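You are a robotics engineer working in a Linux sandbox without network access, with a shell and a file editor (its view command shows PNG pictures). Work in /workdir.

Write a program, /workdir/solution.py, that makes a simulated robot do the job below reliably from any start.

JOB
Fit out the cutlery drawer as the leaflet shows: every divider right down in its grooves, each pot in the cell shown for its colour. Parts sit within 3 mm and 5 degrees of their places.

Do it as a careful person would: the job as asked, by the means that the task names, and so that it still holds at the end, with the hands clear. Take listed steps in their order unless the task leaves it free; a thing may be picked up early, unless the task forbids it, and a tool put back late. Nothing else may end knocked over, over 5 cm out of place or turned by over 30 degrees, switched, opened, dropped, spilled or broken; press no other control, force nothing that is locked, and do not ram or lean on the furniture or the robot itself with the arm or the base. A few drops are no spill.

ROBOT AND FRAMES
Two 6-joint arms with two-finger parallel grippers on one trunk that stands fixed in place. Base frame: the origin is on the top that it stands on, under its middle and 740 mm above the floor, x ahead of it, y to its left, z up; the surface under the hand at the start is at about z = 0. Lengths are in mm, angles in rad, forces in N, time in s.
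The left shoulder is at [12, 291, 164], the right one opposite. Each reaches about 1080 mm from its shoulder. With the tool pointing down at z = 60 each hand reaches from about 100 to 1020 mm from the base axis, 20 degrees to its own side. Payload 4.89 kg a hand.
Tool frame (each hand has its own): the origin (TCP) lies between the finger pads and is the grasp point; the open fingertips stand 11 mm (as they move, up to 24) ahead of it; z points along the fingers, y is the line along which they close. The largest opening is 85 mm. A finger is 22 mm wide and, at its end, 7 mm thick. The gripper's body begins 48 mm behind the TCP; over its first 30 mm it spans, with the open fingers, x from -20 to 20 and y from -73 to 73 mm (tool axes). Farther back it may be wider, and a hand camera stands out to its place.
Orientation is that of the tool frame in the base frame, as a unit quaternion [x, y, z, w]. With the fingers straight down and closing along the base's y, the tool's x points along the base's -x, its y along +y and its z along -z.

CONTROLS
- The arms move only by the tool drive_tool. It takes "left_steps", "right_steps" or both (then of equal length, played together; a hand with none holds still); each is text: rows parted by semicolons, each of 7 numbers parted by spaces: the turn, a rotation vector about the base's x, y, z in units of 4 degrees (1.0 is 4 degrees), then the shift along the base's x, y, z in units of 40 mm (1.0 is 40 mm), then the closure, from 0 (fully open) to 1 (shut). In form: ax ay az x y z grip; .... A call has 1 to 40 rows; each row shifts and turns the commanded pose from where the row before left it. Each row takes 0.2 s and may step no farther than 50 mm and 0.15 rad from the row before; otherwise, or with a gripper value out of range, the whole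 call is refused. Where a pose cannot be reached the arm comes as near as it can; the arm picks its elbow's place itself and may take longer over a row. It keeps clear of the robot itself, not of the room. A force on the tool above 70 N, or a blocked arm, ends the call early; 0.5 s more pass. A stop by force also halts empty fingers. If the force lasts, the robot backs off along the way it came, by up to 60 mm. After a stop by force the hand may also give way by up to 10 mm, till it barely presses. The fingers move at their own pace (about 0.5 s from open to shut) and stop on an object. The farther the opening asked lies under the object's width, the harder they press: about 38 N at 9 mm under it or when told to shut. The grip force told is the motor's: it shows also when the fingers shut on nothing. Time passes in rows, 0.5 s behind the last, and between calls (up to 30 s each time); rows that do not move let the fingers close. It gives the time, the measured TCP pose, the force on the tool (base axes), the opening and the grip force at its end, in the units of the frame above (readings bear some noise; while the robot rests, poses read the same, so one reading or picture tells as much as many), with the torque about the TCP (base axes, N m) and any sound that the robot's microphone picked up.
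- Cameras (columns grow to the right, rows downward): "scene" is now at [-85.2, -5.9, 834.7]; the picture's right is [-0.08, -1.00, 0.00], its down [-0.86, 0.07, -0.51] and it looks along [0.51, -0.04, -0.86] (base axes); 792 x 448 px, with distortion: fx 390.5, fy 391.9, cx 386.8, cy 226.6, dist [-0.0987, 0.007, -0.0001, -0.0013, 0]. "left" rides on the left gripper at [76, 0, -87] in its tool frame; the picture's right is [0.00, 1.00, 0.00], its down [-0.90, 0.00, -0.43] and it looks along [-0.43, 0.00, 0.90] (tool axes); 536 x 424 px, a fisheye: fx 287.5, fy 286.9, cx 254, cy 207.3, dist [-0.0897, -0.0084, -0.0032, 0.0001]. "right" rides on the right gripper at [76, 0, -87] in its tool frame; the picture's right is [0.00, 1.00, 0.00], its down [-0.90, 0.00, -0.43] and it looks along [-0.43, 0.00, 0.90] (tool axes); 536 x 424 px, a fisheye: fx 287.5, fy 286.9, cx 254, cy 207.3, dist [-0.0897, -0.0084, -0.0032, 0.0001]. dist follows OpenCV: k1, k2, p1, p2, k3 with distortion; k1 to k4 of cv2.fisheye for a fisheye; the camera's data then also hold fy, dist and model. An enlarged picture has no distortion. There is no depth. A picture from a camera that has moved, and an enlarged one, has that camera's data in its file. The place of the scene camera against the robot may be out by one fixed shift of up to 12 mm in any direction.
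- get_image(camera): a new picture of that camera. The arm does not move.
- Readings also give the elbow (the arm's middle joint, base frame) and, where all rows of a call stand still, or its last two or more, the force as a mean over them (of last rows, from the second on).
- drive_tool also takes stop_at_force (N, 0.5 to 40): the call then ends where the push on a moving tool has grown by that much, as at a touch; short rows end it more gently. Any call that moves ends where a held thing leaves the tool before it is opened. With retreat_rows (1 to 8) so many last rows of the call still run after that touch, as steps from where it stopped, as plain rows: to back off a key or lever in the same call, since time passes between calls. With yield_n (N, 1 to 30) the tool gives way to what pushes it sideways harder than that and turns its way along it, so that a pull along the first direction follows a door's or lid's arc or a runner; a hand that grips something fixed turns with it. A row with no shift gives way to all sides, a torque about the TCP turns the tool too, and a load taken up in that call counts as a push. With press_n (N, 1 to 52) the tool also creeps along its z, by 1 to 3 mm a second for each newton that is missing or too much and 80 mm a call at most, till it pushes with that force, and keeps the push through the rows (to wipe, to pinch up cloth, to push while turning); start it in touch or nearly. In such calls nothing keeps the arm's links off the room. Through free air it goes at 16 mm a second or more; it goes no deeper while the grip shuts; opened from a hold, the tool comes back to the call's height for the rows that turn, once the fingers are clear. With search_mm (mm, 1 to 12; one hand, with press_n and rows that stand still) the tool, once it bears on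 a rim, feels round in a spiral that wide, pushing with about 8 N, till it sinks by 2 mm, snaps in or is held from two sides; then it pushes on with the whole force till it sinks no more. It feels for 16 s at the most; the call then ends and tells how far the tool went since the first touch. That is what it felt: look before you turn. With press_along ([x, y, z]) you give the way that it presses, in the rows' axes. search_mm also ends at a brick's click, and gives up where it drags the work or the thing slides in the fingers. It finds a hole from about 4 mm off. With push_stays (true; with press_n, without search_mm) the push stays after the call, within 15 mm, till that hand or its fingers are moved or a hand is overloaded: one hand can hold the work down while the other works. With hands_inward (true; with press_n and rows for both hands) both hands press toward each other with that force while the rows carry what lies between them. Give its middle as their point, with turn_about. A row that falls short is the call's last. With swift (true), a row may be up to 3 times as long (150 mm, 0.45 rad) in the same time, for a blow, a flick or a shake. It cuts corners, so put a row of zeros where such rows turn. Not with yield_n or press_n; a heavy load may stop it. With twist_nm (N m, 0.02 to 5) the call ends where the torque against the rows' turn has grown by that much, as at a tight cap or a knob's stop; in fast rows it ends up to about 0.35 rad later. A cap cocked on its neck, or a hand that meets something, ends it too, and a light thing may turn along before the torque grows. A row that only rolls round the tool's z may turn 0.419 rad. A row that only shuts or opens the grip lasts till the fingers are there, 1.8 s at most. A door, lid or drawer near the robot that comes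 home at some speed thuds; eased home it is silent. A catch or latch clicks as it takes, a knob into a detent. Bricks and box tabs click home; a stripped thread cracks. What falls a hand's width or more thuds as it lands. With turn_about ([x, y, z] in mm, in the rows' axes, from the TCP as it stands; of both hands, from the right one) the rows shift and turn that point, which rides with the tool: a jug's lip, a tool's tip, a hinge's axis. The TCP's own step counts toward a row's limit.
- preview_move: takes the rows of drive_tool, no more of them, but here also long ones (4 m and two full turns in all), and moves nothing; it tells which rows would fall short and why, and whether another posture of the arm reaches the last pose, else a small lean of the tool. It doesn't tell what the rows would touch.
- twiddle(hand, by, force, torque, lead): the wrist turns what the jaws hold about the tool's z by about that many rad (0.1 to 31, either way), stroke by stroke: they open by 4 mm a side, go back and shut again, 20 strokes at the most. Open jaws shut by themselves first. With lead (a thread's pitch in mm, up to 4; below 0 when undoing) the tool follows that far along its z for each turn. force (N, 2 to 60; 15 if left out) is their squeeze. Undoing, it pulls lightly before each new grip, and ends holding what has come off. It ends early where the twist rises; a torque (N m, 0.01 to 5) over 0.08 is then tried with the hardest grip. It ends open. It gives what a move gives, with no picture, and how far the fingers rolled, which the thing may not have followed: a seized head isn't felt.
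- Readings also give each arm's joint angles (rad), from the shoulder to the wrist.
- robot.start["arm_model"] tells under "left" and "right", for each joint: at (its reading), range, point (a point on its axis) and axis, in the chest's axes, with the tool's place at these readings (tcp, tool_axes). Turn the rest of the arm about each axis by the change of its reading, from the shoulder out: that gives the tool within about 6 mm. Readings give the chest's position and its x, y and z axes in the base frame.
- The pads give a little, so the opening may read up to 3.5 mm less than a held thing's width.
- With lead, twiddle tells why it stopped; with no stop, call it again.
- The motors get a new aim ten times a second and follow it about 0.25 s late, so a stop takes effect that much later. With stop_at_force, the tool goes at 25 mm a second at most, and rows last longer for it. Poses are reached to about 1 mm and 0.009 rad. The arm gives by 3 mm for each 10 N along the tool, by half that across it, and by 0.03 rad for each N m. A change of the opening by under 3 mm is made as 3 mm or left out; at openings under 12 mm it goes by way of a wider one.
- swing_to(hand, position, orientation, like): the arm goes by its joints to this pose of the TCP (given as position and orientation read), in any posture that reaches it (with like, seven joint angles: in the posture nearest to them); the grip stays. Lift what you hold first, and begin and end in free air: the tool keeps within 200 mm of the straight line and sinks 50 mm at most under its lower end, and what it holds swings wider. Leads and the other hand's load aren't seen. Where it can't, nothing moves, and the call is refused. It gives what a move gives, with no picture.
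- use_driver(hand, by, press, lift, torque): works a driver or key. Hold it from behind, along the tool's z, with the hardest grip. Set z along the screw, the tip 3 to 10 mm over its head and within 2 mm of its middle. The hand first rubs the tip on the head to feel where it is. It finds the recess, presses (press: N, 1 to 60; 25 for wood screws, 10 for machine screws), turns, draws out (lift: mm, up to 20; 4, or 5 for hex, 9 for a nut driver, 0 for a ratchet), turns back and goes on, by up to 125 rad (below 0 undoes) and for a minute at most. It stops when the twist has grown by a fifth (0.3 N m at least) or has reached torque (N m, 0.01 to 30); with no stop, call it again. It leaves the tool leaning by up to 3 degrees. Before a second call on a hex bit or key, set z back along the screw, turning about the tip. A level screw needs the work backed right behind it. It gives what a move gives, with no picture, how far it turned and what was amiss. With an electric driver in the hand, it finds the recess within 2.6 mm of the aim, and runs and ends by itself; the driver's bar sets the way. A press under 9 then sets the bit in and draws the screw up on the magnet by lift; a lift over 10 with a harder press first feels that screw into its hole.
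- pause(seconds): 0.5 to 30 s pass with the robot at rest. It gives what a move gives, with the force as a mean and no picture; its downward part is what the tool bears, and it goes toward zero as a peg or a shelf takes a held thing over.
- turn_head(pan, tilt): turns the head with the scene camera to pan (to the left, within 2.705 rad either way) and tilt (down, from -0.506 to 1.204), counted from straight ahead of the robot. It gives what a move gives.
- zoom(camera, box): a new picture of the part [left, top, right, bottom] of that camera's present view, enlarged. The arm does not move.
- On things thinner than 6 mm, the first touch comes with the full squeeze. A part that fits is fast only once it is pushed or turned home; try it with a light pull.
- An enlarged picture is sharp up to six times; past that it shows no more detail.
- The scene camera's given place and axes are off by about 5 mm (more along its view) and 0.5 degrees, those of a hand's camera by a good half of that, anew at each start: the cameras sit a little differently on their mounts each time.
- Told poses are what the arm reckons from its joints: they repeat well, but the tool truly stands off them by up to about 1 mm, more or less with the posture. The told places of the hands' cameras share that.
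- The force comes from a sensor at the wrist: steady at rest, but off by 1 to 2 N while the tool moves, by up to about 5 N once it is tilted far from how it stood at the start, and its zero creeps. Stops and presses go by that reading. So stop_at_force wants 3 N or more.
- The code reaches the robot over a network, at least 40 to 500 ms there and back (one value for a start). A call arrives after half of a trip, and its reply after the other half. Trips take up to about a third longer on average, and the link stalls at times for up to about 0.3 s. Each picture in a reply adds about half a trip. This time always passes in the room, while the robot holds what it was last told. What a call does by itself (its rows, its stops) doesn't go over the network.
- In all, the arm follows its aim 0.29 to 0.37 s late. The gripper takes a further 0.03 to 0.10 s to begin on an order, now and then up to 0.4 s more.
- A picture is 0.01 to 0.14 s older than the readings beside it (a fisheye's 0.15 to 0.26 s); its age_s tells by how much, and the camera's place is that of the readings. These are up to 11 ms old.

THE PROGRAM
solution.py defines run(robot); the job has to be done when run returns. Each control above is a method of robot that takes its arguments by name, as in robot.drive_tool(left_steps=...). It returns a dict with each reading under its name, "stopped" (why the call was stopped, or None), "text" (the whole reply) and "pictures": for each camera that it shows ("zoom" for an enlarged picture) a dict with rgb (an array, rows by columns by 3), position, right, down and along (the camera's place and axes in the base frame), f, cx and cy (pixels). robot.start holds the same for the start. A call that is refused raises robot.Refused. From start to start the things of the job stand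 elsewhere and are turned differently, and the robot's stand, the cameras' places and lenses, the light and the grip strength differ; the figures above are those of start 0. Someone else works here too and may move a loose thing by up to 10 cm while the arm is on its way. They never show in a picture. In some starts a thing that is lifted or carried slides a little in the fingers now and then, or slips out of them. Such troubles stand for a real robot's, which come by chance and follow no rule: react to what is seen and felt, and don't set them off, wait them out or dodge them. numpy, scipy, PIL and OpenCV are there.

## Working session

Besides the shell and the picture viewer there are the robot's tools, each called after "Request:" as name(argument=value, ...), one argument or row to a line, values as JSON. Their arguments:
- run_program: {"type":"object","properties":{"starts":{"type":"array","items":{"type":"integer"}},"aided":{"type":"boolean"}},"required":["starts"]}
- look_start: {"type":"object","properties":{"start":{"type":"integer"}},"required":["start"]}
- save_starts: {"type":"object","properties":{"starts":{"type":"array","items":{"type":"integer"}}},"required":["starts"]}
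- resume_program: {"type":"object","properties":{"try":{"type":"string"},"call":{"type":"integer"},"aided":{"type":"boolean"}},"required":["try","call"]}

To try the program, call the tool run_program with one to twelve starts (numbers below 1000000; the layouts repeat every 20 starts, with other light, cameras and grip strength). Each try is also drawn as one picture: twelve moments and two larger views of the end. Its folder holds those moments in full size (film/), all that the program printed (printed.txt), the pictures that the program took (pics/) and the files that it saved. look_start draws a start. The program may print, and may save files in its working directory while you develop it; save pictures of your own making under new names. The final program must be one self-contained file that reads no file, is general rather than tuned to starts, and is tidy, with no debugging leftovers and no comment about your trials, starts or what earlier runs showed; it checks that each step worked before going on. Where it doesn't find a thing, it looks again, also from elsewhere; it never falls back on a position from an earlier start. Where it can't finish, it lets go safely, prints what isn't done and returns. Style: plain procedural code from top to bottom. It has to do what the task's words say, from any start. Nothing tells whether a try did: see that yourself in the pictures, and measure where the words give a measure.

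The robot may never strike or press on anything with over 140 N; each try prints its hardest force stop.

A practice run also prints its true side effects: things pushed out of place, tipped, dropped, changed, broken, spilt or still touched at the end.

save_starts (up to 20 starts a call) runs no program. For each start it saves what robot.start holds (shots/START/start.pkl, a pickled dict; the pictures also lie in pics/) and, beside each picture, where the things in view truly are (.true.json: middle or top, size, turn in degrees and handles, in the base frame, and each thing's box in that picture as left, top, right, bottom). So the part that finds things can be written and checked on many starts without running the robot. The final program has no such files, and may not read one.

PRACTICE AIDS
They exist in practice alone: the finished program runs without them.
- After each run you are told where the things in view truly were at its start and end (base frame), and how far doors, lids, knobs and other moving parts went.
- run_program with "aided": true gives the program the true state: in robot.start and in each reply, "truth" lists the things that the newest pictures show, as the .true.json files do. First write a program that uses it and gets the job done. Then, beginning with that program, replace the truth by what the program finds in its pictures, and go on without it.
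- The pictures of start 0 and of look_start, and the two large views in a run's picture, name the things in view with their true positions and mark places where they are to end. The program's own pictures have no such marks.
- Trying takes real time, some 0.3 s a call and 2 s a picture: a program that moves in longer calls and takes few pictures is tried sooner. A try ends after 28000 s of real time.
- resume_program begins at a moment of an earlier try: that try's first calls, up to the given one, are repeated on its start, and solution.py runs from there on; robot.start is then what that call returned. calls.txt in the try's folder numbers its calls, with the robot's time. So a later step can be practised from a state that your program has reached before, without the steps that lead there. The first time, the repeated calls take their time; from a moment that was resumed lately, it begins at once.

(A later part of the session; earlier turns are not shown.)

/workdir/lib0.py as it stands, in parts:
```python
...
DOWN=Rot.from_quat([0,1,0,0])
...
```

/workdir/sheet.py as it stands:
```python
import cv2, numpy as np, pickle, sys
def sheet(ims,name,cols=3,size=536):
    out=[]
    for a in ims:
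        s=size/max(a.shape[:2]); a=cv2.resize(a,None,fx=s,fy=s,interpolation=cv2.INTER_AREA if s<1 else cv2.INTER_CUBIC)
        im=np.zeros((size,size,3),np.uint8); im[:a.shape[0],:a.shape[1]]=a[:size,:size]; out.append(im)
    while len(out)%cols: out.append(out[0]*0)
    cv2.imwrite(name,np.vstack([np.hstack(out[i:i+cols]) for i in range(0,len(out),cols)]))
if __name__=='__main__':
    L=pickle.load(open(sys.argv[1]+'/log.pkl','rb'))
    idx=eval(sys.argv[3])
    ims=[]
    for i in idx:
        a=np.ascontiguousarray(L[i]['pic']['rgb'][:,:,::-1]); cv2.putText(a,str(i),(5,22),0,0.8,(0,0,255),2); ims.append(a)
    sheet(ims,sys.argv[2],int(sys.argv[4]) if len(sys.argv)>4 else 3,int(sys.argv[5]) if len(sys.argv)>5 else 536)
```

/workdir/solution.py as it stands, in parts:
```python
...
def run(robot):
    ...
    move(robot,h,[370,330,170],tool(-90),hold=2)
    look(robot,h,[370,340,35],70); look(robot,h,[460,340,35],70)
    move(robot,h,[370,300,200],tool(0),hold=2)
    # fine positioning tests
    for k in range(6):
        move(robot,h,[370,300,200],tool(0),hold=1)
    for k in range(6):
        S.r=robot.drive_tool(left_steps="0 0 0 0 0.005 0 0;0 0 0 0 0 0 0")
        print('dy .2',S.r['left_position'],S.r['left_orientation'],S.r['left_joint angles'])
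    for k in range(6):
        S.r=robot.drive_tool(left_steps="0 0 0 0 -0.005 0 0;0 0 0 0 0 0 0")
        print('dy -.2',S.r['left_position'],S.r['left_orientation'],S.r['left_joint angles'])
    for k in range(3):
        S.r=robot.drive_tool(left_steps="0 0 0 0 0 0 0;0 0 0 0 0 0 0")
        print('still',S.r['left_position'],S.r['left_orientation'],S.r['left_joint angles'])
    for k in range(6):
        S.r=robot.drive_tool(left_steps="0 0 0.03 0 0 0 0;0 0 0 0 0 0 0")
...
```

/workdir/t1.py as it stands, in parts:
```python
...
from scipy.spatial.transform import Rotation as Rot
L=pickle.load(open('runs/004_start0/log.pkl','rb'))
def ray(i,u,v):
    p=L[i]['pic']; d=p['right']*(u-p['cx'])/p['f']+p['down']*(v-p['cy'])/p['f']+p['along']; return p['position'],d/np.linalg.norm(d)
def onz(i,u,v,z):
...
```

```bash
cd /workdir && cat > fit0.py <<'EOF'
import numpy as np, cv2, pickle
from scipy.spatial.transform import Rotation as Rot
from scipy.optimize import least_squares
def carve(solids,cuts=()):
    every=np.array(list(solids)+list(cuts),float).reshape(-1,3,2)
    ticks=[np.unique(every[:,a]) for a in range(3)]
    mid=np.stack(np.meshgrid(*[(t[1:]+t[:-1])/2 for t in ticks],indexing='ij'),-1)
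    full=np.zeros(mid.shape[:3],bool)
    for k,b in enumerate(every):
        full[((mid>b[:,0])&(mid<b[:,1])).all(-1)]=k<len(solids)
    pad=np.pad(full,1).astype(int); edges=[]
    for a in range(3):
        b,c=(a+1)%3,(a+2)%3
        g=pad.transpose(a,b,c); n=(g[:,1:,1:]+g[:,:-1,1:]+g[:,1:,:-1]+g[:,:-1,:-1])%2
        for j,k in zip(*np.nonzero(n.any(0))):
            d=np.diff(n[:,j,k])
            for s,e in zip(np.flatnonzero(d>0),np.flatnonzero(d<0)):
                seg=np.zeros((2,3)); seg[:,a]=ticks[a][[s,e]]; seg[:,b]=ticks[b][j]; seg[:,c]=ticks[c][k]; edges.append(seg)
    boxes=[]
    for i,j in zip(*np.nonzero(full.any(2))):
        d=np.diff(np.r_[0,full[i,j].astype(int),0])
        for s,e in zip(np.flatnonzero(d>0),np.flatnonzero(d<0)):
            boxes.append([[ticks[0][i],ticks[1][j],ticks[2][s]],[ticks[0][i+1],ticks[1][j+1],ticks[2][e]]])
    return np.array(edges),np.array(boxes)
def project(p,P,R=None,pos=None):
    R=np.array([p['right'],p['down'],p['along']]) if R is None else R
    c=(P-(p['position'] if pos is None else pos))@R.T
    z=np.maximum(c[...,2],1e-3); x,y=c[...,0]/z,c[...,1]/z
    if p.get('model')=='fisheye':
        r=np.hypot(x,y)+1e-12; t=np.arctan(r); k=p['dist']; s=t*(1+k[0]*t**2+k[1]*t**4+k[2]*t**6+k[3]*t**8)/r; x,y=x*s,y*s
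    elif 'dist' in p:
        k=p['dist']; r2=x*x+y*y; s=1+k[0]*r2+k[1]*r2**2+k[4]*r2**3
        x,y=x*s+2*k[2]*x*y+k[3]*(r2+2*x*x),y*s+k[2]*(r2+2*y*y)+2*k[3]*x*y
    return np.stack([p['cx']+p['f']*x,p['cy']+p.get('fy',p['f'])*y],-1)
def hidden(P,eye,boxes):
    d=eye-P; d/=np.linalg.norm(d,axis=1,keepdims=True); inv=1/np.where(abs(d)<1e-9,1e-9,d)
    a=(boxes[None,:,0]-P[:,None])*inv[:,None]; b=(boxes[None,:,1]-P[:,None])*inv[:,None]
    t0=np.maximum(np.minimum(a,b).max(2),0); t1=np.maximum(a,b).min(2)
    return (t1-t0>0.3).any(1)
def drawer_model(q):
    hx,hy,wall,top,fl,gw,gd,sd,cw,pitch,xs,xc,pt,pw,ptop=[q[k] for k in 'hx hy wall top fl gw gd sd cw pitch xs xc pt pw ptop'.split()]
    cuts=[(-hx,hx,-hy,hy,fl,top+1)]
    cuts+=[(-hx-gd,hx+gd,y-gw/2,y+gw/2,fl,top+1) for y in (-pitch,0,pitch)]
    cuts+=[(xs-cw/2,xs+cw/2,-hy-sd,hy+sd,fl,top+1),(xc-gw/2,xc+gw/2,-hy-gd,hy+gd,fl,top+1)]
    return carve([(-hx-wall,hx+wall,-hy-wall,hy+wall,0,top),(-hx-wall-pt,-hx-wall,-pw,pw,0,ptop)],cuts)
def long_model(q):
    L,t,H,xs,xc,fw,fd,nw,nz=[q[k] for k in 'L t H lxs lxc fw fd nw nz'.split()]
    return carve([(-L,L,-t,t,0,H)],[(xs-fw/2,xs+fw/2,t-fd,t+1,-1,H+1),(xs-fw/2,xs+fw/2,-t-1,-t+fd,-1,H+1),(xc-nw/2,xc+nw/2,-t-1,t+1,nz,H+1)])
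Q0=dict(hx=120,hy=150,wall=12,top=62,fl=8,gw=11,gd=4,sd=2.5,cw=11,pitch=77.5,xs=-40,xc=57.5,pt=18,pw=175,ptop=80,
  L=123.5,t=5,H=50,lxs=-40,lxc=57.5,fw=11,fd=2.3,nw=12,nz=25)
def measure(p,A,B,reach,img):
    "A,B px ends of pieces -> point, normal, strength"
    T=B-A; ln=np.linalg.norm(T,axis=1,keepdims=True); N=np.stack([-T[:,1],T[:,0]],1)/np.maximum(ln,1e-6)
    s=np.linspace(0,1,7); o=np.arange(-reach-2,reach+2.01,0.5)
    G=(A[:,None,None]+s[None,:,None,None]*T[:,None,None]+o[None,None,:,None]*N[:,None,None]).astype(np.float32)
    n=len(A)
    prof=cv2.remap(img,G[...,0].reshape(n,-1),G[...,1].reshape(n,-1),cv2.INTER_LINEAR,borderMode=cv2.BORDER_REPLICATE).reshape(n,7,len(o),3).mean(1)
    g=np.linalg.norm(prof[:,4:]-prof[:,:-4],axis=2); oo=o[2:-2]
    peak=(g[:,1:-1]>=g[:,2:])&(g[:,1:-1]>g[:,:-2])
    sc=np.sqrt(g[:,1:-1])*peak*np.exp(-0.5*(oo[1:-1]/(0.7*reach))**2)
    k=sc.argmax(1)+1; i=np.arange(n)
    d=0.5*(g[i,k-1]-g[i,k+1])/np.minimum(g[i,k-1]-2*g[i,k]+g[i,k+1],-1e-6)
    off=oo[k]+0.5*np.clip(d,-1,1)
    dark=prof.max(2).min(1)
    return (A+B)/2+off[:,None]*N,N,g[i,k]*(sc.max(1)>0),prof[i,k+2],prof
EOF
cat > t2.py <<'EOF'
from fit0 import *
from sheet import sheet
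import sys
L=pickle.load(open('runs/004_start0/log.pkl','rb'))[:10]+[l for i,l in enumerate(pickle.load(open('runs/003_start0/log.pkl','rb'))) if i in (2,4,6,7,9,11)]
def world(q):
    e,b=drawer_model(q); E=[e+[375,-15,12]]; Bx=[b+[375,-15,12]]
    e,b=long_model(q)
    for y in (205,250,295): E.append(e+[370,y,12]); Bx.append(b+[370,y,12])
    return np.concatenate(E),np.concatenate(Bx)
keys=[k for k in Q0 if k not in('pw','ptop','L','H','t')]
stations=[]
for l in L:
    k=tuple(np.round(l['r']['left_position'],0))
    if k not in stations: stations.append(k)
    l['st']=stations.index(k)
ns=len(stations)
def cam(l,x):
    p=l['pic']; R=np.array([p['right'],p['down'],p['along']]); c=x[:6]+x[6+6*l['st']:12+6*l['st']]
    return Rot.from_rotvec(c[:3]/200).as_matrix()@R, p['position']+R.T@c[3:]
def qq(x): 
    q=dict(Q0); q.update({k:Q0[k]+v for k,v in zip(keys,x[6+6*ns:])}); return q
x=np.zeros(6+6*ns+len(keys))
Q0['cw']+=0.01
for it,reach in enumerate([22,16,10,6,4,3,3]):
    E,Bx=world(qq(x)); obs=[]
    for l in L:
        p=l['pic']; R,pos=cam(l,x); img=cv2.GaussianBlur(p['rgb'].astype(np.float32),(0,0),0.7)
        ei=[];ss=[];hs=[]
        for j,e in enumerate(E):
            ln=np.linalg.norm(e[1]-e[0]); n=max(1,int(ln/5))
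            for s in (np.arange(n)+.5)/n: ei.append(j); ss.append(s); hs.append(min(2.0,ln*0.3)/ln)
        ei=np.array(ei);ss=np.array(ss)[:,None];hs=np.array(hs)[:,None]; D=E[ei,1]-E[ei,0]; P=E[ei,0]+ss*D
        A=project(p,P-hs*D,R,pos);B=project(p,P+hs*D,R,pos)
        ok=(np.minimum(A,B)>8).all(1)&(np.maximum(A,B)<528).all(1)&(np.linalg.norm(A-B,axis=1)>2)
        ok[ok]=~hidden(P[ok],pos,Bx)
        M,N,g,col,prof=measure(p,A[ok],B[ok],max(2,int(reach*p['f']/1200)),img)
        mx=prof.max(2); grey=((mx-prof.min(2)<14)&(mx<70)).any(1)
        good=(g>4)&~grey
        obs.append((ei[ok][good],ss[ok][good],M[good],N[good],g[good]))
    def res(x):
        E,_=world(qq(x)) if not np.array_equal(x[6+6*ns:],res.k) else res.v
        res.k=x[6+6*ns:].copy(); res.v=(E,None); out=[]
        for l,(ei,ss,M,N,g) in zip(L,obs):
            R,pos=cam(l,x); P=E[ei,0]+ss*(E[ei,1]-E[ei,0])
            out.append(((project(l['pic'],P,R,pos)-M)*N).sum(1)*np.minimum(1,g/15))
        return np.concatenate(out)
    res.k=None
    for _ in range(3):
        r=res(x); J=np.stack([(res(x+1e-3*np.eye(len(x))[k])-r)/1e-3 for k in range(len(x))],1)
        w=1/(1+(r/(reach/5))**2)
        sig=np.r_[[3]*6,[0.3]*(6*ns),[0.01 if it<2 else 1.0]*len(keys)]/3
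        x=x-np.linalg.solve(J.T@(w[:,None]*J)+np.diag(1/sig**2),J.T@(w*r)+x/sig**2)
    print(it,len(r),np.median(abs(r)).round(2),x[:6].round(2))
print(x[6:6+6*ns].reshape(-1,6).round(2)); print({k:round(float(v),2) for k,v in qq(x).items()})
ims=[]
E,Bx=world(qq(x))
for l,(ei,ss,M,N,g) in zip(L,obs):
    im=np.ascontiguousarray(l['pic']['rgb'][:,:,::-1]); R,pos=cam(l,x); P=E[ei,0]+ss*(E[ei,1]-E[ei,0])
    for u in project(l['pic'],P,R,pos): cv2.circle(im,tuple(np.round(u*16).astype(int)),20,(0,0,255),-1,cv2.LINE_AA,4)
    ims.append(im)
sheet([ims[i] for i in (0,2,6,7,8,11)],'v/a.png')
EOF
time python3 t2.py
```

```text
0 4382 0.55 [ 0.58 -1.   -0.67 -0.66 -0.94 -1.06]
1 4358 0.45 [ 0.46 -1.54 -0.85 -1.29 -0.82 -1.3 ]
2 4371 0.24 [-0.11 -1.2  -0.83 -0.93  0.21 -2.12]
3 4514 0.25 [-0.04 -1.07 -0.83 -0.79  0.21 -2.39]
4 4482 0.23 [-0.   -0.98 -0.84 -0.69  0.19 -2.53]
5 4472 0.22 [ 0.01 -0.96 -0.84 -0.65  0.17 -2.54]
6 4444 0.22 [ 0.01 -0.95 -0.83 -0.63  0.17 -2.55]
[[-0.04  0.1  -0.08 -0.09 -0.08  0.07]
 [-0.14  0.    0.02 -0.01 -0.15 -0.04]
 [ 0.03 -0.06 -0.02  0.02  0.02 -0.1 ]
 [ 0.01 -0.03  0.01  0.03  0.02  0.03]
 [ 0.12  0.03  0.01 -0.01  0.07 -0.01]
 [-0.01  0.02  0.09 -0.05  0.06 -0.04]
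 [-0.12 -0.02 -0.02  0.05 -0.13  0.02]
 [ 0.15 -0.06 -0.02  0.06  0.21  0.04]]
{'hx': 120.2, 'hy': 150.1, 'wall': 11.82, 'top': 63.77, 'fl': 8.6, 'gw': 10.79, 'gd': 4.48, 'sd': 2.63, 'cw': 11.16, 'pitch': 77.67, 'xs': -39.98, 'xc': 57.9, 'pt': 17.55, 'pw': 175.0, 'ptop': 80.0, 'L': 123.5, 't': 5.0, 'H': 50.0, 'lxs': -40.08, 'lxc': 58.05, 'fw': 10.87, 'fd': 2.64, 'nw': 12.0, 'nz': 25.01}
real	0m5.871s
user	0m7.776s
sys	0m0.315s
```

View /workdir/v/a.png

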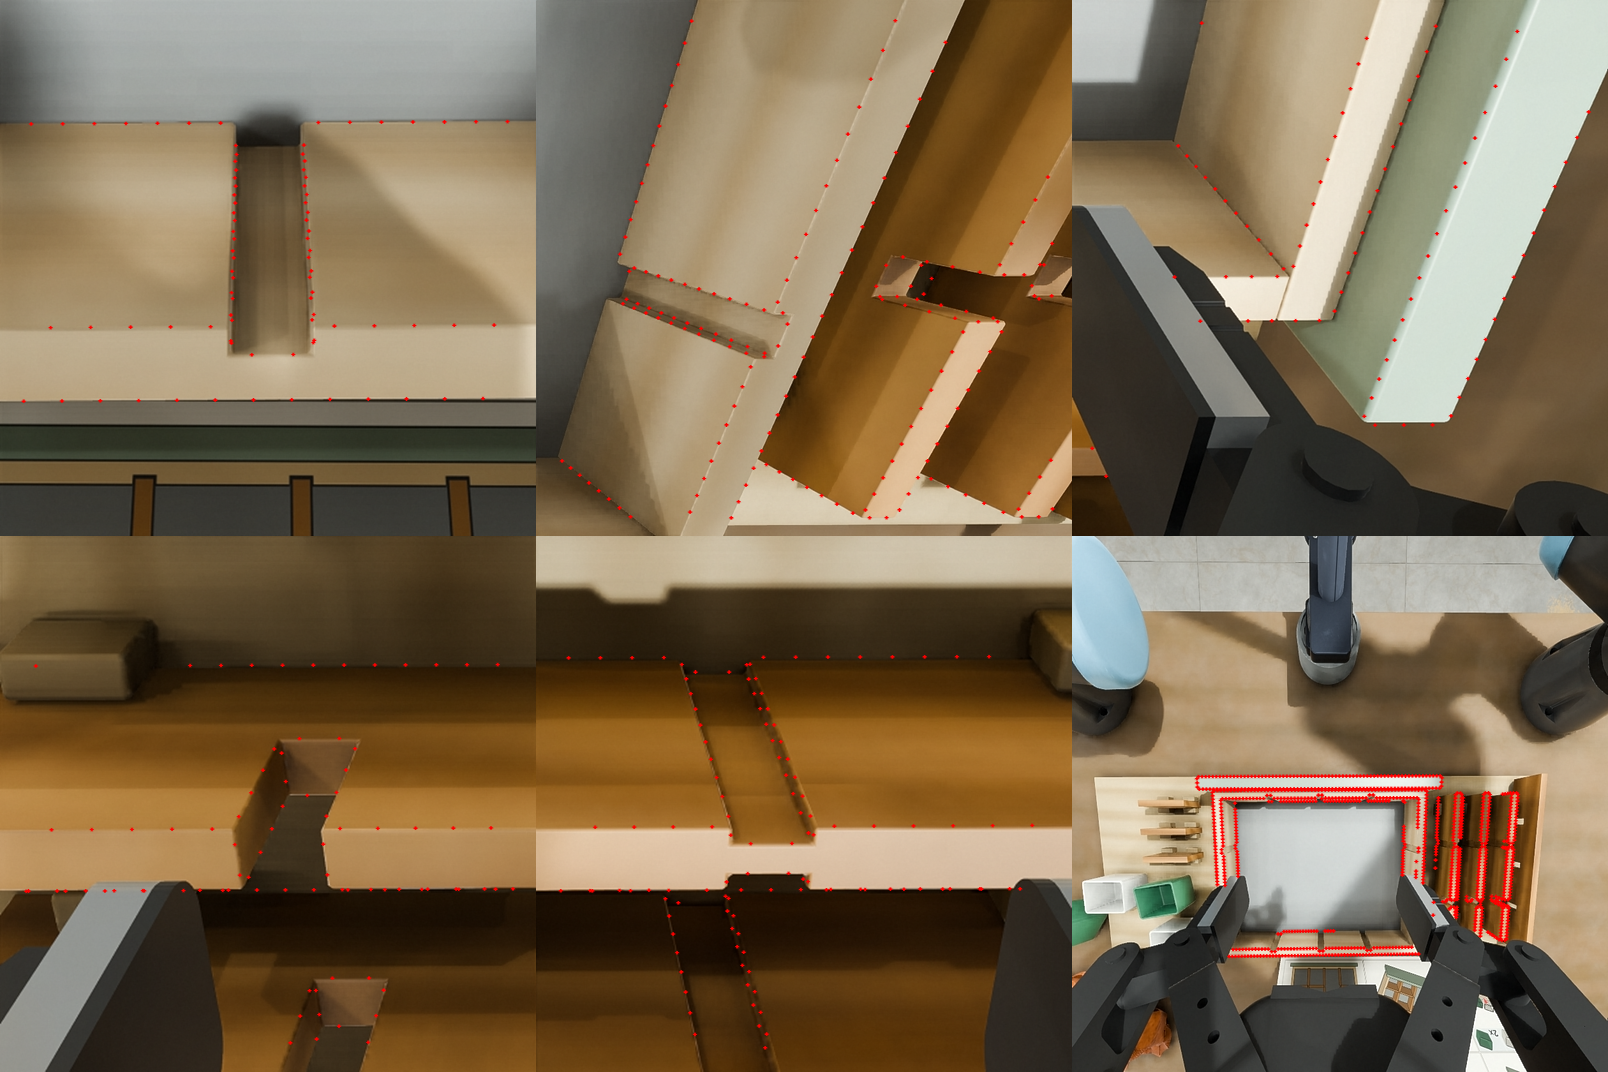

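```bash
cd /workdir && cat lib0.py > solution.py; cat >> solution.py <<'EOF'
def run(robot):
    r=robot.start
    C=np.array(r['left_position'],float); W=np.zeros(3)
    out=[]
    def go(tag,steps,hold=1,**kw):
        nonlocal C,W
        txt=[]
        for s in steps:
            s=np.array(s,float); C=C+s[:3]; W=W+s[3:]
            txt.append(" ".join(f"{x:.6f}" for x in list(s[3:]/np.radians(4))+list(s[:3]/40)+[0]))
        r=robot.drive_tool(left_steps=";".join(txt+["0 0 0 0 0 0 0"]*hold),**kw)
        w=(Rot.from_quat(r['left_orientation'])*DOWN.inv()).as_rotvec()
        out.append((tag,C.copy(),W.copy(),np.array(r['left_position']),w))
        print(tag,r['time'],np.round(C,1),'err',np.round(r['left_position']-C,1),np.round((w-W)*1000,0),r['left_joint angles'])
    go('far',[[-20,-10,-15,0,0,0]]*9)
    for k in range(10): go('y+.3',[[0,.3,0,0,0,0]])
    for k in range(10): go('y-.3',[[0,-.3,0,0,0,0]])
    for k in range(8): go('x+.3',[[.3,0,0,0,0,0]])
    for k in range(8): go('rz',[[0,0,0,0,0,.003]])
    for k in range(8): go('-rz',[[0,0,0,0,0,-.003]])
    for k in range(4): go('z-3',[[0,0,-3,0,0,0]])
    for k in range(4): go('z-3 h0',[[0,0,-3,0,0,0]],0)
    for k in range(3): go('z+10 sf',[[0,0,10,0,0,0]],0,stop_at_force=5)
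    for k in range(4): go('updown',[[0,0,10,0,0,0],[0,0,-10,0,0,0]])
    for k in range(4): go('rzback',[[0,0,0,0,0,0.04],[0,0,0,0,0,-0.04]])
EOF
```

```text
(no output)
```

Request:
run_program(
  starts=[0],
  aided=true,
)

```text
start 0: the program ran to its end; ended at 74 s after 64 calls; force stops 0; side effects: none; picture: runs/005_start0/film.png
truly, at the start (base frame, mm): lengthwise divider middle [370.0, 205.0, 37.0], turned -90.0 degrees; lengthwise divider middle [370.0, 250.0, 37.0], turned -90.0 degrees; lengthwise divider middle [370.0, 295.0, 37.0], turned -90.0 degrees; cross divider middle [370.0, 340.0, 37.0], turned 0.0 degrees; short divider middle [260.0, -265.0, 37.0], turned -90.0 degrees; short divider middle [305.0, -265.0, 37.0], turned -90.0 degrees; short divider middle [350.0, -265.0, 37.0], turned -90.0 degrees; green pot middle [417.0, -282.0, 39.0], turned 99.0 degrees; white pot middle [495.0, -265.0, 39.0], turned -90.0 degrees; green pot middle [468.0, -455.0, 33.0], turned -33.0 degrees; white pot middle [410.0, -365.0, 39.0], turned -90.0 degrees; cutlery drawer leaflet middle [654.0, 116.0, 133.0], turned -91.0 degrees; orange t-shirt middle [672.0, -433.0, 44.0], its own corners (two of the hem, then the upper outer ends) [[680.0, -527.0, 3.0], [654.0, -423.0, 2.0], [801.0, -514.0, 12.0], [613.0, -502.0, 1.0]], the middle of its top edge [704.0, -323.0, 5.0], 12% lying open; drawer box middle [366.0, -15.0, 52.0], turned -90.0 degrees; drawer parts board middle [370.0, -15.0, 13.0], turned -90.0 degrees
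truly, at the end (base frame, mm): lengthwise divider middle [370.0, 205.0, 37.0], turned -90.0 degrees; lengthwise divider middle [370.0, 250.0, 37.0], turned -90.0 degrees; lengthwise divider middle [370.0, 295.0, 37.0], turned -90.0 degrees; cross divider middle [370.0, 340.0, 37.0], turned 0.0 degrees; short divider middle [260.0, -265.0, 37.0], turned -90.0 degrees; short divider middle [305.0, -265.0, 37.0], turned -90.0 degrees; short divider middle [350.0, -265.0, 37.0], turned -90.0 degrees; green pot middle [417.0, -282.0, 39.0], turned 99.0 degrees; white pot middle [495.0, -265.0, 39.0], turned -90.0 degrees; green pot middle [468.0, -455.0, 33.0], turned -33.0 degrees; white pot middle [410.0, -365.0, 39.0], turned -90.0 degrees; drawer box middle [366.0, -15.0, 52.0], turned -90.0 degrees; drawer parts board middle [370.0, -15.0, 13.0], turned -90.0 degrees; cutlery drawer leaflet middle [654.0, 116.0, 133.0], turned -91.0 degrees; orange t-shirt middle [672.0, -433.0, 44.0], its own corners (two of the hem, then the upper outer ends) [[680.0, -527.0, 3.0], [654.0, -423.0, 2.0], [801.0, -514.0, 12.0], [613.0, -502.0, 1.0]], the middle of its top edge [704.0, -323.0, 5.0], 12% lying open
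0.672]
-rz 49.8 [375.3   3.6 162.8] err [ 0.6  0.1 -0.4] [0. 0. 2.] [0.663, 0.134, 0.0, 1.915, 2.049, 1.571, 0.672]
-rz 50.9 [375.3   3.6 162.8] err [ 0.5  0.1 -0.4] [ 0.  0. -3.] [0.663, 0.134, 0.0, 1.915, 2.049, 1.571, 0.663]
-rz 52.0 [375.3   3.6 162.8] err [ 0.5  0.1 -0.4] [ 0.  0. -0.] [0.663, 0.134, 0.0, 1.915, 2.049, 1.571, 0.663]
z-3 53.1 [375.3   3.6 159.8] err [ 0.5  0.  -0.4] [ 0.  0. -0.] [0.663, 0.138, 0.0, 1.92, 2.058, 1.571, 0.663]
z-3 54.2 [375.3   3.6 156.8] err [ 0.4  0.1 -0.2] [ 0.  0. -0.] [0.663, 0.141, 0.0, 1.923, 2.065, 1.571, 0.663]
z-3 55.5 [375.3   3.6 153.8] err [ 0.4 -0.3 -0.3] [ 0.  0. -0.] [0.663, 0.147, 0.0, 1.929, 2.073, 1.571, 0.663]
z-3 56.7 [375.3   3.6 150.8] err [ 0.4 -0.1 -0.1] [ 0.  0. -0.] [0.663, 0.148, 0.0, 1.932, 2.08, 1.571, 0.663]
z-3 h0 57.6 [375.3   3.6 147.8] err [0.4 0.  0. ] [ 0.  0. -0.] [0.663, 0.154, 0.0, 1.937, 2.089, 1.571, 0.663]
z-3 h0 58.5 [375.3   3.6 144.8] err [ 0.5  0.  -0.4] [ 0.  0. -0.] [0.663, 0.157, 0.0, 1.941, 2.098, 1.571, 0.663]
z-3 h0 59.4 [375.3   3.6 141.8] err [ 0.3  0.  -0.5] [ 0.  0. -0.] [0.663, 0.161, 0.0, 1.946, 2.107, 1.571, 0.663]
z-3 h0 60.4 [375.3   3.6 138.8] err [ 0.3 -0.1 -0.2] [ 0.  0. -0.] [0.663, 0.164, 0.0, 1.95, 2.114, 1.571, 0.663]
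z+10 sf 61.5 [375.3   3.6 148.8] err [ 0.1 -0.1 -0.3] [ 0.  0. -0.] [0.663, 0.152, 0.0, 1.936, 2.087, 1.571, 0.663]
z+10 sf 62.6 [375.3   3.6 158.8] err [ 0.1 -0.1 -0.1] [ 0.  0. -0.] [0.663, 0.14, 0.0, 1.922, 2.061, 1.571, 0.663]
z+10 sf 63.7 [375.3   3.6 168.8] err [ 0.1 -0.1  0.1] [ 0.  0. -0.] [0.663, 0.127, 0.0, 1.906, 2.033, 1.571, 0.663]
updown 65.0 [375.3   3.6 168.8] err [ 0.1 -0.2  0. ] [ 0.  0. -0.] [0.663, 0.127, 0.0, 1.906, 2.033, 1.571, 0.663]
updown 66.4 [375.3   3.6 168.8] err [ 0.1 -0.3 -0.1] [ 0.  0. -0.] [0.663, 0.127, 0.0, 1.906, 2.033, 1.571, 0.663]
updown 67.7 [375.3   3.6 168.8] err [ 0.2 -0.3  0. ] [ 0.  0. -0.] [0.663, 0.127, 0.0, 1.906, 2.033, 1.571, 0.663]
updown 69.0 [375.3   3.6 168.8] err [ 0.2 -0.4  0.3] [ 0.  0. -0.] [0.663, 0.127, 0.0, 1.904, 2.032, 1.571, 0.663]
rzback 70.3 [375.3   3.6 168.8] err [ 0.1 -0.4  0.3] [0. 0. 0.] [0.663, 0.127, 0.0, 1.904, 2.032, 1.571, 0.663]
rzback 71.6 [375.3   3.6 168.8] err [ 0.1 -0.4  0.2] [0. 0. 0.] [0.663, 0.127, 0.0, 1.906, 2.032, 1.571, 0.663]
rzback 73.0 [375.3   3.6 168.8] err [ 0.1 -0.4  0.1] [0. 0. 4.] [0.663, 0.127, 0.0, 1.906, 2.033, 1.571, 0.667]
rzback 74.3 [375.3   3.6 168.8] err [ 0.1 -0.5  0.1] [ 0.  0. -2.] [0.663, 0.127, 0.0, 1.906, 2.033, 1.571, 0.661]
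```

```bash
cd /workdir && cut -c1-130 runs/005_start0/printed.txt | head -40
```

```text
far 2.7 [372.9   3.6 162.8] err [-0.2  0.4  0.1] [0. 0. 0.] [0.667, 0.129, 0.0, 1.92, 2.049, 1.571, 0.667]
y+.3 3.8 [372.9   3.9 162.8] err [-0.1  0.2  0.2] [0. 0. 0.] [0.665, 0.129, 0.0, 1.92, 2.049, 1.571, 0.665]
y+.3 5.0 [372.9   4.2 162.8] err [-0.1 -0.1  0.2] [0. 0. 0.] [0.665, 0.129, 0.0, 1.92, 2.049, 1.571, 0.665]
y+.3 6.1 [372.9   4.5 162.8] err [-0.1 -0.4  0.2] [0. 0. 0.] [0.665, 0.129, 0.0, 1.92, 2.049, 1.571, 0.665]
y+.3 7.2 [372.9   4.8 162.8] err [0.  0.2 0.2] [0. 0. 0.] [0.663, 0.127, 0.0, 1.922, 2.049, 1.571, 0.663]
y+.3 8.3 [372.9   5.1 162.8] err [ 0.  -0.1  0.2] [0. 0. 0.] [0.663, 0.127, 0.0, 1.922, 2.049, 1.571, 0.663]
y+.3 9.4 [372.9   5.4 162.8] err [ 0.  -0.4  0.2] [0. 0. 0.] [0.663, 0.127, 0.0, 1.922, 2.049, 1.571, 0.663]
y+.3 10.6 [372.9   5.7 162.8] err [ 0.  -0.1  0. ] [0. 0. 0.] [0.663, 0.127, 0.0, 1.923, 2.051, 1.571, 0.663]
y+.3 11.7 [372.9   6.  162.8] err [-0.1 -0.5 -0.1] [0. 0. 0.] [0.663, 0.127, 0.0, 1.923, 2.051, 1.571, 0.663]
y+.3 12.8 [372.9   6.3 162.8] err [-0.1 -0.8 -0.1] [0. 0. 0.] [0.663, 0.127, 0.0, 1.923, 2.051, 1.571, 0.663]
y+.3 13.9 [372.9   6.6 162.8] err [0.2 0.  0. ] [0. 0. 0.] [0.661, 0.126, 0.0, 1.925, 2.051, 1.571, 0.661]
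y-.3 15.1 [372.9   6.3 162.8] err [0.2 0.2 0. ] [0. 0. 0.] [0.661, 0.126, 0.0, 1.925, 2.051, 1.571, 0.661]
y-.3 16.2 [372.9   6.  162.8] err [ 0.  -0.4 -0.1] [0. 0. 0.] [0.663, 0.127, 0.0, 1.923, 2.051, 1.571, 0.663]
y-.3 17.3 [372.9   5.7 162.8] err [ 0.  -0.1  0. ] [0. 0. 0.] [0.663, 0.127, 0.0, 1.923, 2.051, 1.571, 0.663]
y-.3 18.4 [372.9   5.4 162.8] err [0.  0.2 0. ] [0. 0. 0.] [0.663, 0.127, 0.0, 1.923, 2.051, 1.571, 0.663]
y-.3 19.5 [372.9   5.1 162.8] err [-0.1 -0.3 -0.2] [0. 0. 0.] [0.665, 0.129, 0.0, 1.922, 2.051, 1.571, 0.665]
y-.3 20.6 [372.9   4.8 162.8] err [-0.1  0.1 -0.2] [0. 0. 0.] [0.663, 0.127, 0.0, 1.922, 2.051, 1.571, 0.665]
y-.3 21.8 [372.9   4.5 162.8] err [ 0.   0.4 -0.2] [0. 0. 0.] [0.663, 0.127, 0.0, 1.922, 2.051, 1.571, 0.665]
y-.3 22.9 [372.9   4.2 162.8] err [-0.1 -0.3  0. ] [0. 0. 0.] [0.665, 0.131, 0.0, 1.92, 2.051, 1.571, 0.665]
y-.3 24.0 [372.9   3.9 162.8] err [-0.1  0.1  0. ] [0. 0. 0.] [0.665, 0.131, 0.0, 1.92, 2.051, 1.571, 0.665]
y-.3 25.1 [372.9   3.6 162.8] err [-0.1  0.4  0. ] [0. 0. 0.] [0.665, 0.131, 0.0, 1.92, 2.051, 1.571, 0.665]
x+.3 26.2 [373.2   3.6 162.8] err [-0.4  0.4  0. ] [0. 0. 0.] [0.665, 0.131, 0.0, 1.92, 2.051, 1.571, 0.665]
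x+.3 27.4 [373.5   3.6 162.8] err [ 0.4  0.3 -0.3] [0. 0. 0.] [0.665, 0.131, 0.0, 1.918, 2.049, 1.571, 0.665]
x+.3 28.5 [373.8   3.6 162.8] err [ 0.1  0.3 -0.3] [0. 0. 0.] [0.665, 0.131, 0.0, 1.918, 2.049, 1.571, 0.665]
x+.3 29.6 [374.1   3.6 162.8] err [-0.3  0.3 -0.3] [0. 0. 0.] [0.665, 0.131, 0.0, 1.918, 2.049, 1.571, 0.665]
x+.3 30.7 [374.4   3.6 162.8] err [ 0.4  0.1 -0.3] [0. 0. 0.] [0.663, 0.133, 0.0, 1.916, 2.049, 1.571, 0.663]
x+.3 31.9 [374.7   3.6 162.8] err [-0.   0.1 -0.3] [0. 0. 0.] [0.663, 0.133, 0.0, 1.916, 2.049, 1.571, 0.663]
x+.3 33.0 [375.    3.6 162.8] err [-0.3  0.1 -0.3] [0. 0. 0.] [0.663, 0.133, 0.0, 1.916, 2.049, 1.571, 0.663]
x+.3 34.1 [375.3   3.6 162.8] err [-0.6  0.1 -0.3] [0. 0. 0.] [0.663, 0.133, 0.0, 1.916, 2.049, 1.571, 0.663]
rz 35.2 [375.3   3.6 162.8] err [-0.6  0.1 -0.3] [ 0.  0. -3.] [0.663, 0.133, 0.0, 1.916, 2.049, 1.571, 0.663]
rz 36.3 [375.3   3.6 162.8] err [ 0.7  0.1 -0.2] [0. 0. 2.] [0.663, 0.134, 0.0, 1.915, 2.049, 1.571, 0.672]
rz 37.5 [375.3   3.6 162.8] err [ 0.6  0.1 -0.2] [ 0.  0. -1.] [0.663, 0.134, 0.0, 1.915, 2.049, 1.571, 0.672]
rz 38.6 [375.3   3.6 162.8] err [ 0.6  0.1 -0.2] [ 0.  0. -4.] [0.663, 0.134, 0.0, 1.915, 2.049, 1.571, 0.672]
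rz 39.7 [375.3   3.6 162.8] err [ 0.6  0.1 -0.3] [0. 0. 3.] [0.663, 0.134, 0.0, 1.915, 2.049, 1.571, 0.681]
rz 40.8 [375.3   3.6 162.8] err [ 0.6  0.1 -0.3] [ 0.  0. -0.] [0.663, 0.134, 0.0, 1.915, 2.049, 1.571, 0.681]
rz 41.9 [375.3   3.6 162.8] err [ 0.6  0.1 -0.3] [ 0.  0. -3.] [0.663, 0.134, 0.0, 1.915, 2.049, 1.571, 0.681]
rz 43.0 [375.3   3.6 162.8] err [ 0.6  0.1 -0.3] [0. 0. 2.] [0.663, 0.134, 0.0, 1.915, 2.049, 1.571, 0.689]
-rz 44.2 [375.3   3.6 162.8] err [ 0.6  0.1 -0.3] [0. 0. 5.] [0.663, 0.134, 0.0, 1.915, 2.049, 1.571, 0.689]
-rz 45.3 [375.3   3.6 162.8] err [ 0.6  0.1 -0.3] [ 0.  0. -0.] [0.663, 0.134, 0.0, 1.915, 2.049, 1.571, 0.681]
-rz 46.4 [375.3   3.6 162.8] err [ 0.6  0.1 -0.3] [0. 0. 3.] [0.663, 0.134, 0.0, 1.915, 2.049, 1.571, 0.681]
```

```bash
cd /workdir && cat > base.py <<'EOF'
import numpy as np, pickle, cv2
from scipy.spatial.transform import Rotation as Rot
DOWN=Rot.from_quat([0,1,0,0])
CAMR=np.array([[0,1,0],[-0.9026,0,-0.4305],[-0.4305,0,0.9026]]); CAMP=np.array([76,0,-86.5])
class S: grip={'left':0,'right':0}; truth=None
LOG=[]
def tool(yaw=0,pitch=0):
    return Rot.from_euler('z',yaw,degrees=True)*Rot.from_euler('y',pitch,degrees=True)*DOWN
def pose(h): return np.array(S.r[h+'_position'],float),Rot.from_quat(S.r[h+'_orientation'])
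def drive(robot,h,steps,tag='',**kw):
    txt=";".join(" ".join(f"{x:.5f}" for x in list(np.array(s[3:6])/np.radians(4))+list(np.array(s[:3])/40)+[S.grip[h]]) for s in steps)
    S.r=r=robot.drive_tool(**{h+'_steps':txt},**kw)
    extra=[l for l in r['text'].split('\n') if not l.startswith(('left','right','time','chest','head'))]
    print(f"{tag:10s}",h[0],r['time'],r[h+'_position'],np.round((pose(h)[1]*DOWN.inv()).as_rotvec(degrees=True),2),'F',r[h+'_contact_force'],r[h+'_wrist_torque'],'w',r[h+'_width'],r[h+'_gripper_force'],r['stopped'] or '',extra or '')
    return r
def move(robot,h,pos,rot=None,step=30,tag='move',**kw):
    p,R=pose(h); d=np.array(pos,float)-p; w=(rot*R.inv()).as_rotvec() if rot is not None else np.zeros(3)
    n=int(max(1,np.ceil(np.linalg.norm(d)/step),np.ceil(np.linalg.norm(w)/0.13)))
    return drive(robot,h,[np.r_[d,w]/n]*n+[np.zeros(6)]*(n<40),tag,**kw)
def fine(robot,h,pos,rot,half=120):
    for k in range(10):
        p,R=pose(h); e=R.inv().apply(np.array(pos)-p); w=(R.inv()*rot).as_rotvec()
        if abs(e[1])+abs(w[2])*half<0.35 and abs(e[0])<0.5: break
        d=np.array(pos)-p; w=(rot*R.inv()).as_rotvec()
        b=np.r_[0,0,12,0,0,0.06 if abs(w[2])*half>0.15 else 0]
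        drive(robot,h,[b+np.r_[d,w],-b,np.zeros(6)],'fine')
def grip(robot,h,mm):
    S.grip[h]=float(np.clip(1-mm/85,0,1)); return drive(robot,h,[np.zeros(6)]*2,'grip')
def snap(robot,hand,box=None,tag=''):
    r=robot.zoom(camera=hand,box=box) if box else robot.get_image(camera=hand)
    p=r['pictures']['zoom' if box else hand]; S.truth=r.get('truth')
    LOG.append(dict(pic=p,hand=hand,r={k:v for k,v in S.r.items() if k!='pictures'},box=box,truth=r.get('truth'),tag=tag))
    print('snap',len(LOG)-1,hand,tag)
    return p
def things(t): return t['things'] if isinstance(t,dict) else t
EOF
cat base.py > solution.py; cat >> solution.py <<'EOF'
def insert(robot,h,xy,rot,ztop,zend,half):
    move(robot,h,[*xy,ztop+6],rot)
    fine(robot,h,[*xy,ztop+3],rot,half)
    snap(robot,h,tag='hover'); snap(robot,h,[150,0,360,230],tag='hoverz')
    r=move(robot,h,[*pose(h)[0][:2],zend-3],tag='down',step=5,stop_at_force=6)
    for k in range(3):
        if pose(h)[0][2]<zend+1.5: break
        r=drive(robot,h,[np.zeros(6)]*2,'still')
        y=rot.apply([0,1,0])
        drive(robot,h,[np.r_[y*a,0,0,0] for a in (1.5,0,-3,0,1.5,0,0)],'wiggle')
        r=move(robot,h,[*pose(h)[0][:2],zend-3],tag='down',step=5,stop_at_force=8)
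    drive(robot,h,[np.zeros(6)]*2,'still')
def run(robot):
    S.r=robot.start
    T=things(robot.start['truth']); print(type(robot.start['truth']))
    bx,by=[t for t in T if t['name']=='drawer parts board'][0]['centre'][:2]
    cx=bx+5
    move(robot,'right',[450,-560,330],tool(0))
    h='left'
    try:
        for k in range(3):
            y=by+220+45*k
            move(robot,h,[bx,y,170],tool(0)); grip(robot,h,30)
            move(robot,h,[bx,y,66],tool(0),stop_at_force=8); grip(robot,h,0)
            move(robot,h,[bx,y,150],tool(0))
            move(robot,h,[cx,by+77.5*(k-1),150],tool(0))
            insert(robot,h,[cx,by+77.5*(k-1)],tool(0),66+64,66+8,120)
            grip(robot,h,30); move(robot,h,pose(h)[0]+[0,0,80])
        y=by+355
        move(robot,h,[bx,y,170],tool(0)); move(robot,h,[bx,y,66],tool(0),stop_at_force=8); grip(robot,h,0)
        move(robot,h,[bx,y,165],tool(0)); move(robot,h,[cx+58,by,165],tool(-90))
        snap(robot,'scene')
        insert(robot,h,[cx+58,by],tool(-90),66+64,66+8,150)
        grip(robot,h,30); move(robot,h,pose(h)[0]+[0,0,100])
        move(robot,h,[450,520,300],tool(0))
        h='right'
        for k,lane in enumerate([1.5,-0.5,-1.5]):
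            p=[bx-20-45*k,by-250]
            move(robot,h,[*p,170],tool(-90)); grip(robot,h,30)
            move(robot,h,[*p,66],tool(-90),stop_at_force=8); grip(robot,h,0)
            move(robot,h,[*p,150],tool(-90)); q=[cx-40,by+77.5*lane]
            move(robot,h,[*q,150],tool(-90))
            insert(robot,h,q,tool(-90),66+(64 if abs(lane)>1 else 58),66+8,35)
            grip(robot,h,30); move(robot,h,pose(h)[0]+[0,0,80])
        for lane,p,yaw in [(0.5,[495,-265],-90),(-1.5,[410,-365],-90)]:
            move(robot,h,[*p,170],tool(yaw)); grip(robot,h,68)
            move(robot,h,[*p,70],tool(yaw),stop_at_force=8); grip(robot,h,50)
            move(robot,h,[*p,160],tool(yaw)); q=[cx+91.5,by+77.5*lane]
            move(robot,h,[*q,160],tool(-90))
            insert(robot,h,q,tool(-90),70+64,70+25,35)
            grip(robot,h,62); move(robot,h,pose(h)[0]+[0,0,80])
        snap(robot,h)
    finally:
        pickle.dump(LOG,open('log.pkl','wb'))
EOF
```

```text
(no output)
```

Request:
run_program(
  starts=[0],
  aided=true,
)

```text
start 0: the program ran to its end; ended at 270 s after 157 calls; force stops 0; side effects: none; picture: runs/006_start0/film.png
truly, at the start (base frame, mm): lengthwise divider middle [370.0, 205.0, 37.0], turned -90.0 degrees; lengthwise divider middle [370.0, 250.0, 37.0], turned -90.0 degrees; lengthwise divider middle [370.0, 295.0, 37.0], turned -90.0 degrees; cross divider middle [370.0, 340.0, 37.0], turned 0.0 degrees; short divider middle [260.0, -265.0, 37.0], turned -90.0 degrees; short divider middle [305.0, -265.0, 37.0], turned -90.0 degrees; short divider middle [350.0, -265.0, 37.0], turned -90.0 degrees; green pot middle [417.0, -282.0, 39.0], turned 99.0 degrees; white pot middle [495.0, -265.0, 39.0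], turned -90.0 degrees; green pot middle [468.0, -455.0, 33.0], turned -33.0 degrees; white pot middle [410.0, -365.0, 39.0], turned -90.0 degrees; cutlery drawer leaflet middle [654.0, 116.0, 133.0], turned -91.0 degrees; orange t-shirt middle [672.0, -433.0, 44.0], its own corners (two of the hem, then the upper outer ends) [[680.0, -527.0, 3.0], [654.0, -423.0, 2.0], [801.0, -514.0, 12.0], [613.0, -502.0, 1.0]], the middle of its top edge [704.0, -323.0, 5.0], 12% lying open; drawer box middle [366.0, -15.0, 52.0], turned -90.0 degrees; drawer parts board middle [370.0, -15.0, 13.0], turned -90.0 degrees
truly, at the end (base frame, mm): lengthwise divider middle [375.0, -93.0, 45.0], turned -90.0 degrees; lengthwise divider middle [375.0, -15.0, 45.0], turned -90.0 degrees; lengthwise divider middle [375.0, 62.0, 45.0], turned -90.0 degrees; cross divider middle [433.0, -15.0, 45.0], turned -90.0 degrees; short divider middle [335.0, -132.0, 45.0], turned -90.0 degrees; short divider middle [335.0, -53.0, 45.0], turned -90.0 degrees; short divider middle [335.0, 101.0, 45.0], turned -90.0 degrees; green pot middle [417.0, -282.0, 39.0], turned 99.0 degrees; white pot middle [467.0, 24.0, 47.0], turned -89.0 degrees; green pot middle [468.0, -455.0, 33.0], turned -33.0 degrees; white pot middle [466.0, -131.0, 47.0], turned -90.0 degrees; drawer box middle [366.0, -15.0, 52.0], turned -90.0 degrees; drawer parts board middle [370.0, -15.0, 13.0], turned -90.0 degrees; cutlery drawer leaflet middle [654.0, 116.0, 133.0], turned -91.0 degrees; orange t-shirt middle [672.0, -433.0, 44.0], its own corners (two of the hem, then the upper outer ends) [[680.0, -527.0, 3.0], [654.0, -423.0, 2.0], [801.0, -514.0, 12.0], [613.0, -502.0, 1.0]], the middle of its top edge [704.0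, -323.0, 5.0], 12% lying open
-0.13 -90.16] F [0.4, 0.7, -0.3] [-0.12, 0.06, 0.01] w 54.0 17.9  
move       r 253.1 [466.8, -131.7, 140.5] [ -0.13   0.25 -89.68] F [0.4, 0.8, -0.3] [-0.12, 0.06, 0.02] w 54.0 18.3  
fine       r 254.4 [466.7, -131.4, 136.6] [ -0.25  -0.38 -90.16] F [0.5, 0.9, -0.1] [-0.13, 0.08, 0.01] w 54.0 18.3  
snap 17 right hover
snap 18 right hoverz
down       r 257.3 [466.6, -131.3, 96.5] [ -0.25  -0.38 -90.16] F [0.6, 0.3, 1.0] [-0.03, 0.05, 0.02] w 54.0 17.8 stopped in row 10 (right hand): the force on the tool changed by as much as was asked; the commanded pose now lies on the row's line, as far along as the tool got ["stopped in row 10 (right hand): the force on the tool changed by as much as was asked; the commanded pose now lies on the row's line, as far along as the tool got"]
still      r 258.4 [466.6, -131.3, 96.5] [ -0.25  -0.38 -90.16] F [0.9, 0.4, 0.4] [-0.05, 0.08, 0.01] w 54.0 17.7  
wiggle     r 260.5 [466.6, -131.3, 96.5] [ -0.25  -0.38 -90.16] F [0.2, 0.8, 0.1] [-0.11, 0.06, 0.01] w 54.0 18.5  
down       r 261.6 [466.6, -131.3, 96.5] [ -0.13  -0.25 -90.16] F [0.6, 1.1, 0.2] [-0.12, 0.06, 0.01] w 54.0 17.9 stopped in row 2 (right hand): the force on the tool changed by as much as was asked; the commanded pose now lies on the row's line, as far along as the tool got ["stopped in row 2 (right hand): the force on the tool changed by as much as was asked; the commanded pose now lies on the row's line, as far along as the tool got"]
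still      r 262.7 [466.6, -131.3, 96.4] [ -0.13  -0.38 -90.16] F [0.4, 0.8, -0.4] [-0.12, 0.06, 0.01] w 54.0 18.7  
wiggle     r 264.9 [466.6, -131.2, 96.4] [ -0.13  -0.38 -90.16] F [0.4, 0.9, -0.1] [-0.12, 0.09, 0.0] w 54.0 18.4  
down       r 266.0 [466.4, -131.3, 96.2] [  0.25  -0.64 -90.16] F [0.2, 0.7, 0.7] [-0.12, 0.08, 0.0] w 54.0 17.9 stopped in row 2 (right hand): the force on the tool changed by as much as was asked; the commanded pose now lies on the row's line, as far along as the tool got ["stopped in row 2 (right hand): the force on the tool changed by as much as was asked; the commanded pose now lies on the row's line, as far along as the tool got"]
still      r 267.1 [466.4, -131.3, 96.2] [  0.25  -0.64 -90.16] F [0.3, 0.7, 0.3] [-0.13, 0.07, -0.01] w 54.0 18.3  
grip       r 268.4 [466.4, -131.3, 96.2] [  0.25  -0.64 -90.16] F [0.8, 0.9, 0.0] [-0.14, 0.12, 0.0] w 62.4 0.2  
move       r 269.9 [466.3, -131.4, 176.3] [  0.25  -0.64 -90.16] F [0.8, 0.9, -1.1] [-0.12, 0.12, -0.02] w 62.4 0.0  
snap 19 right
```

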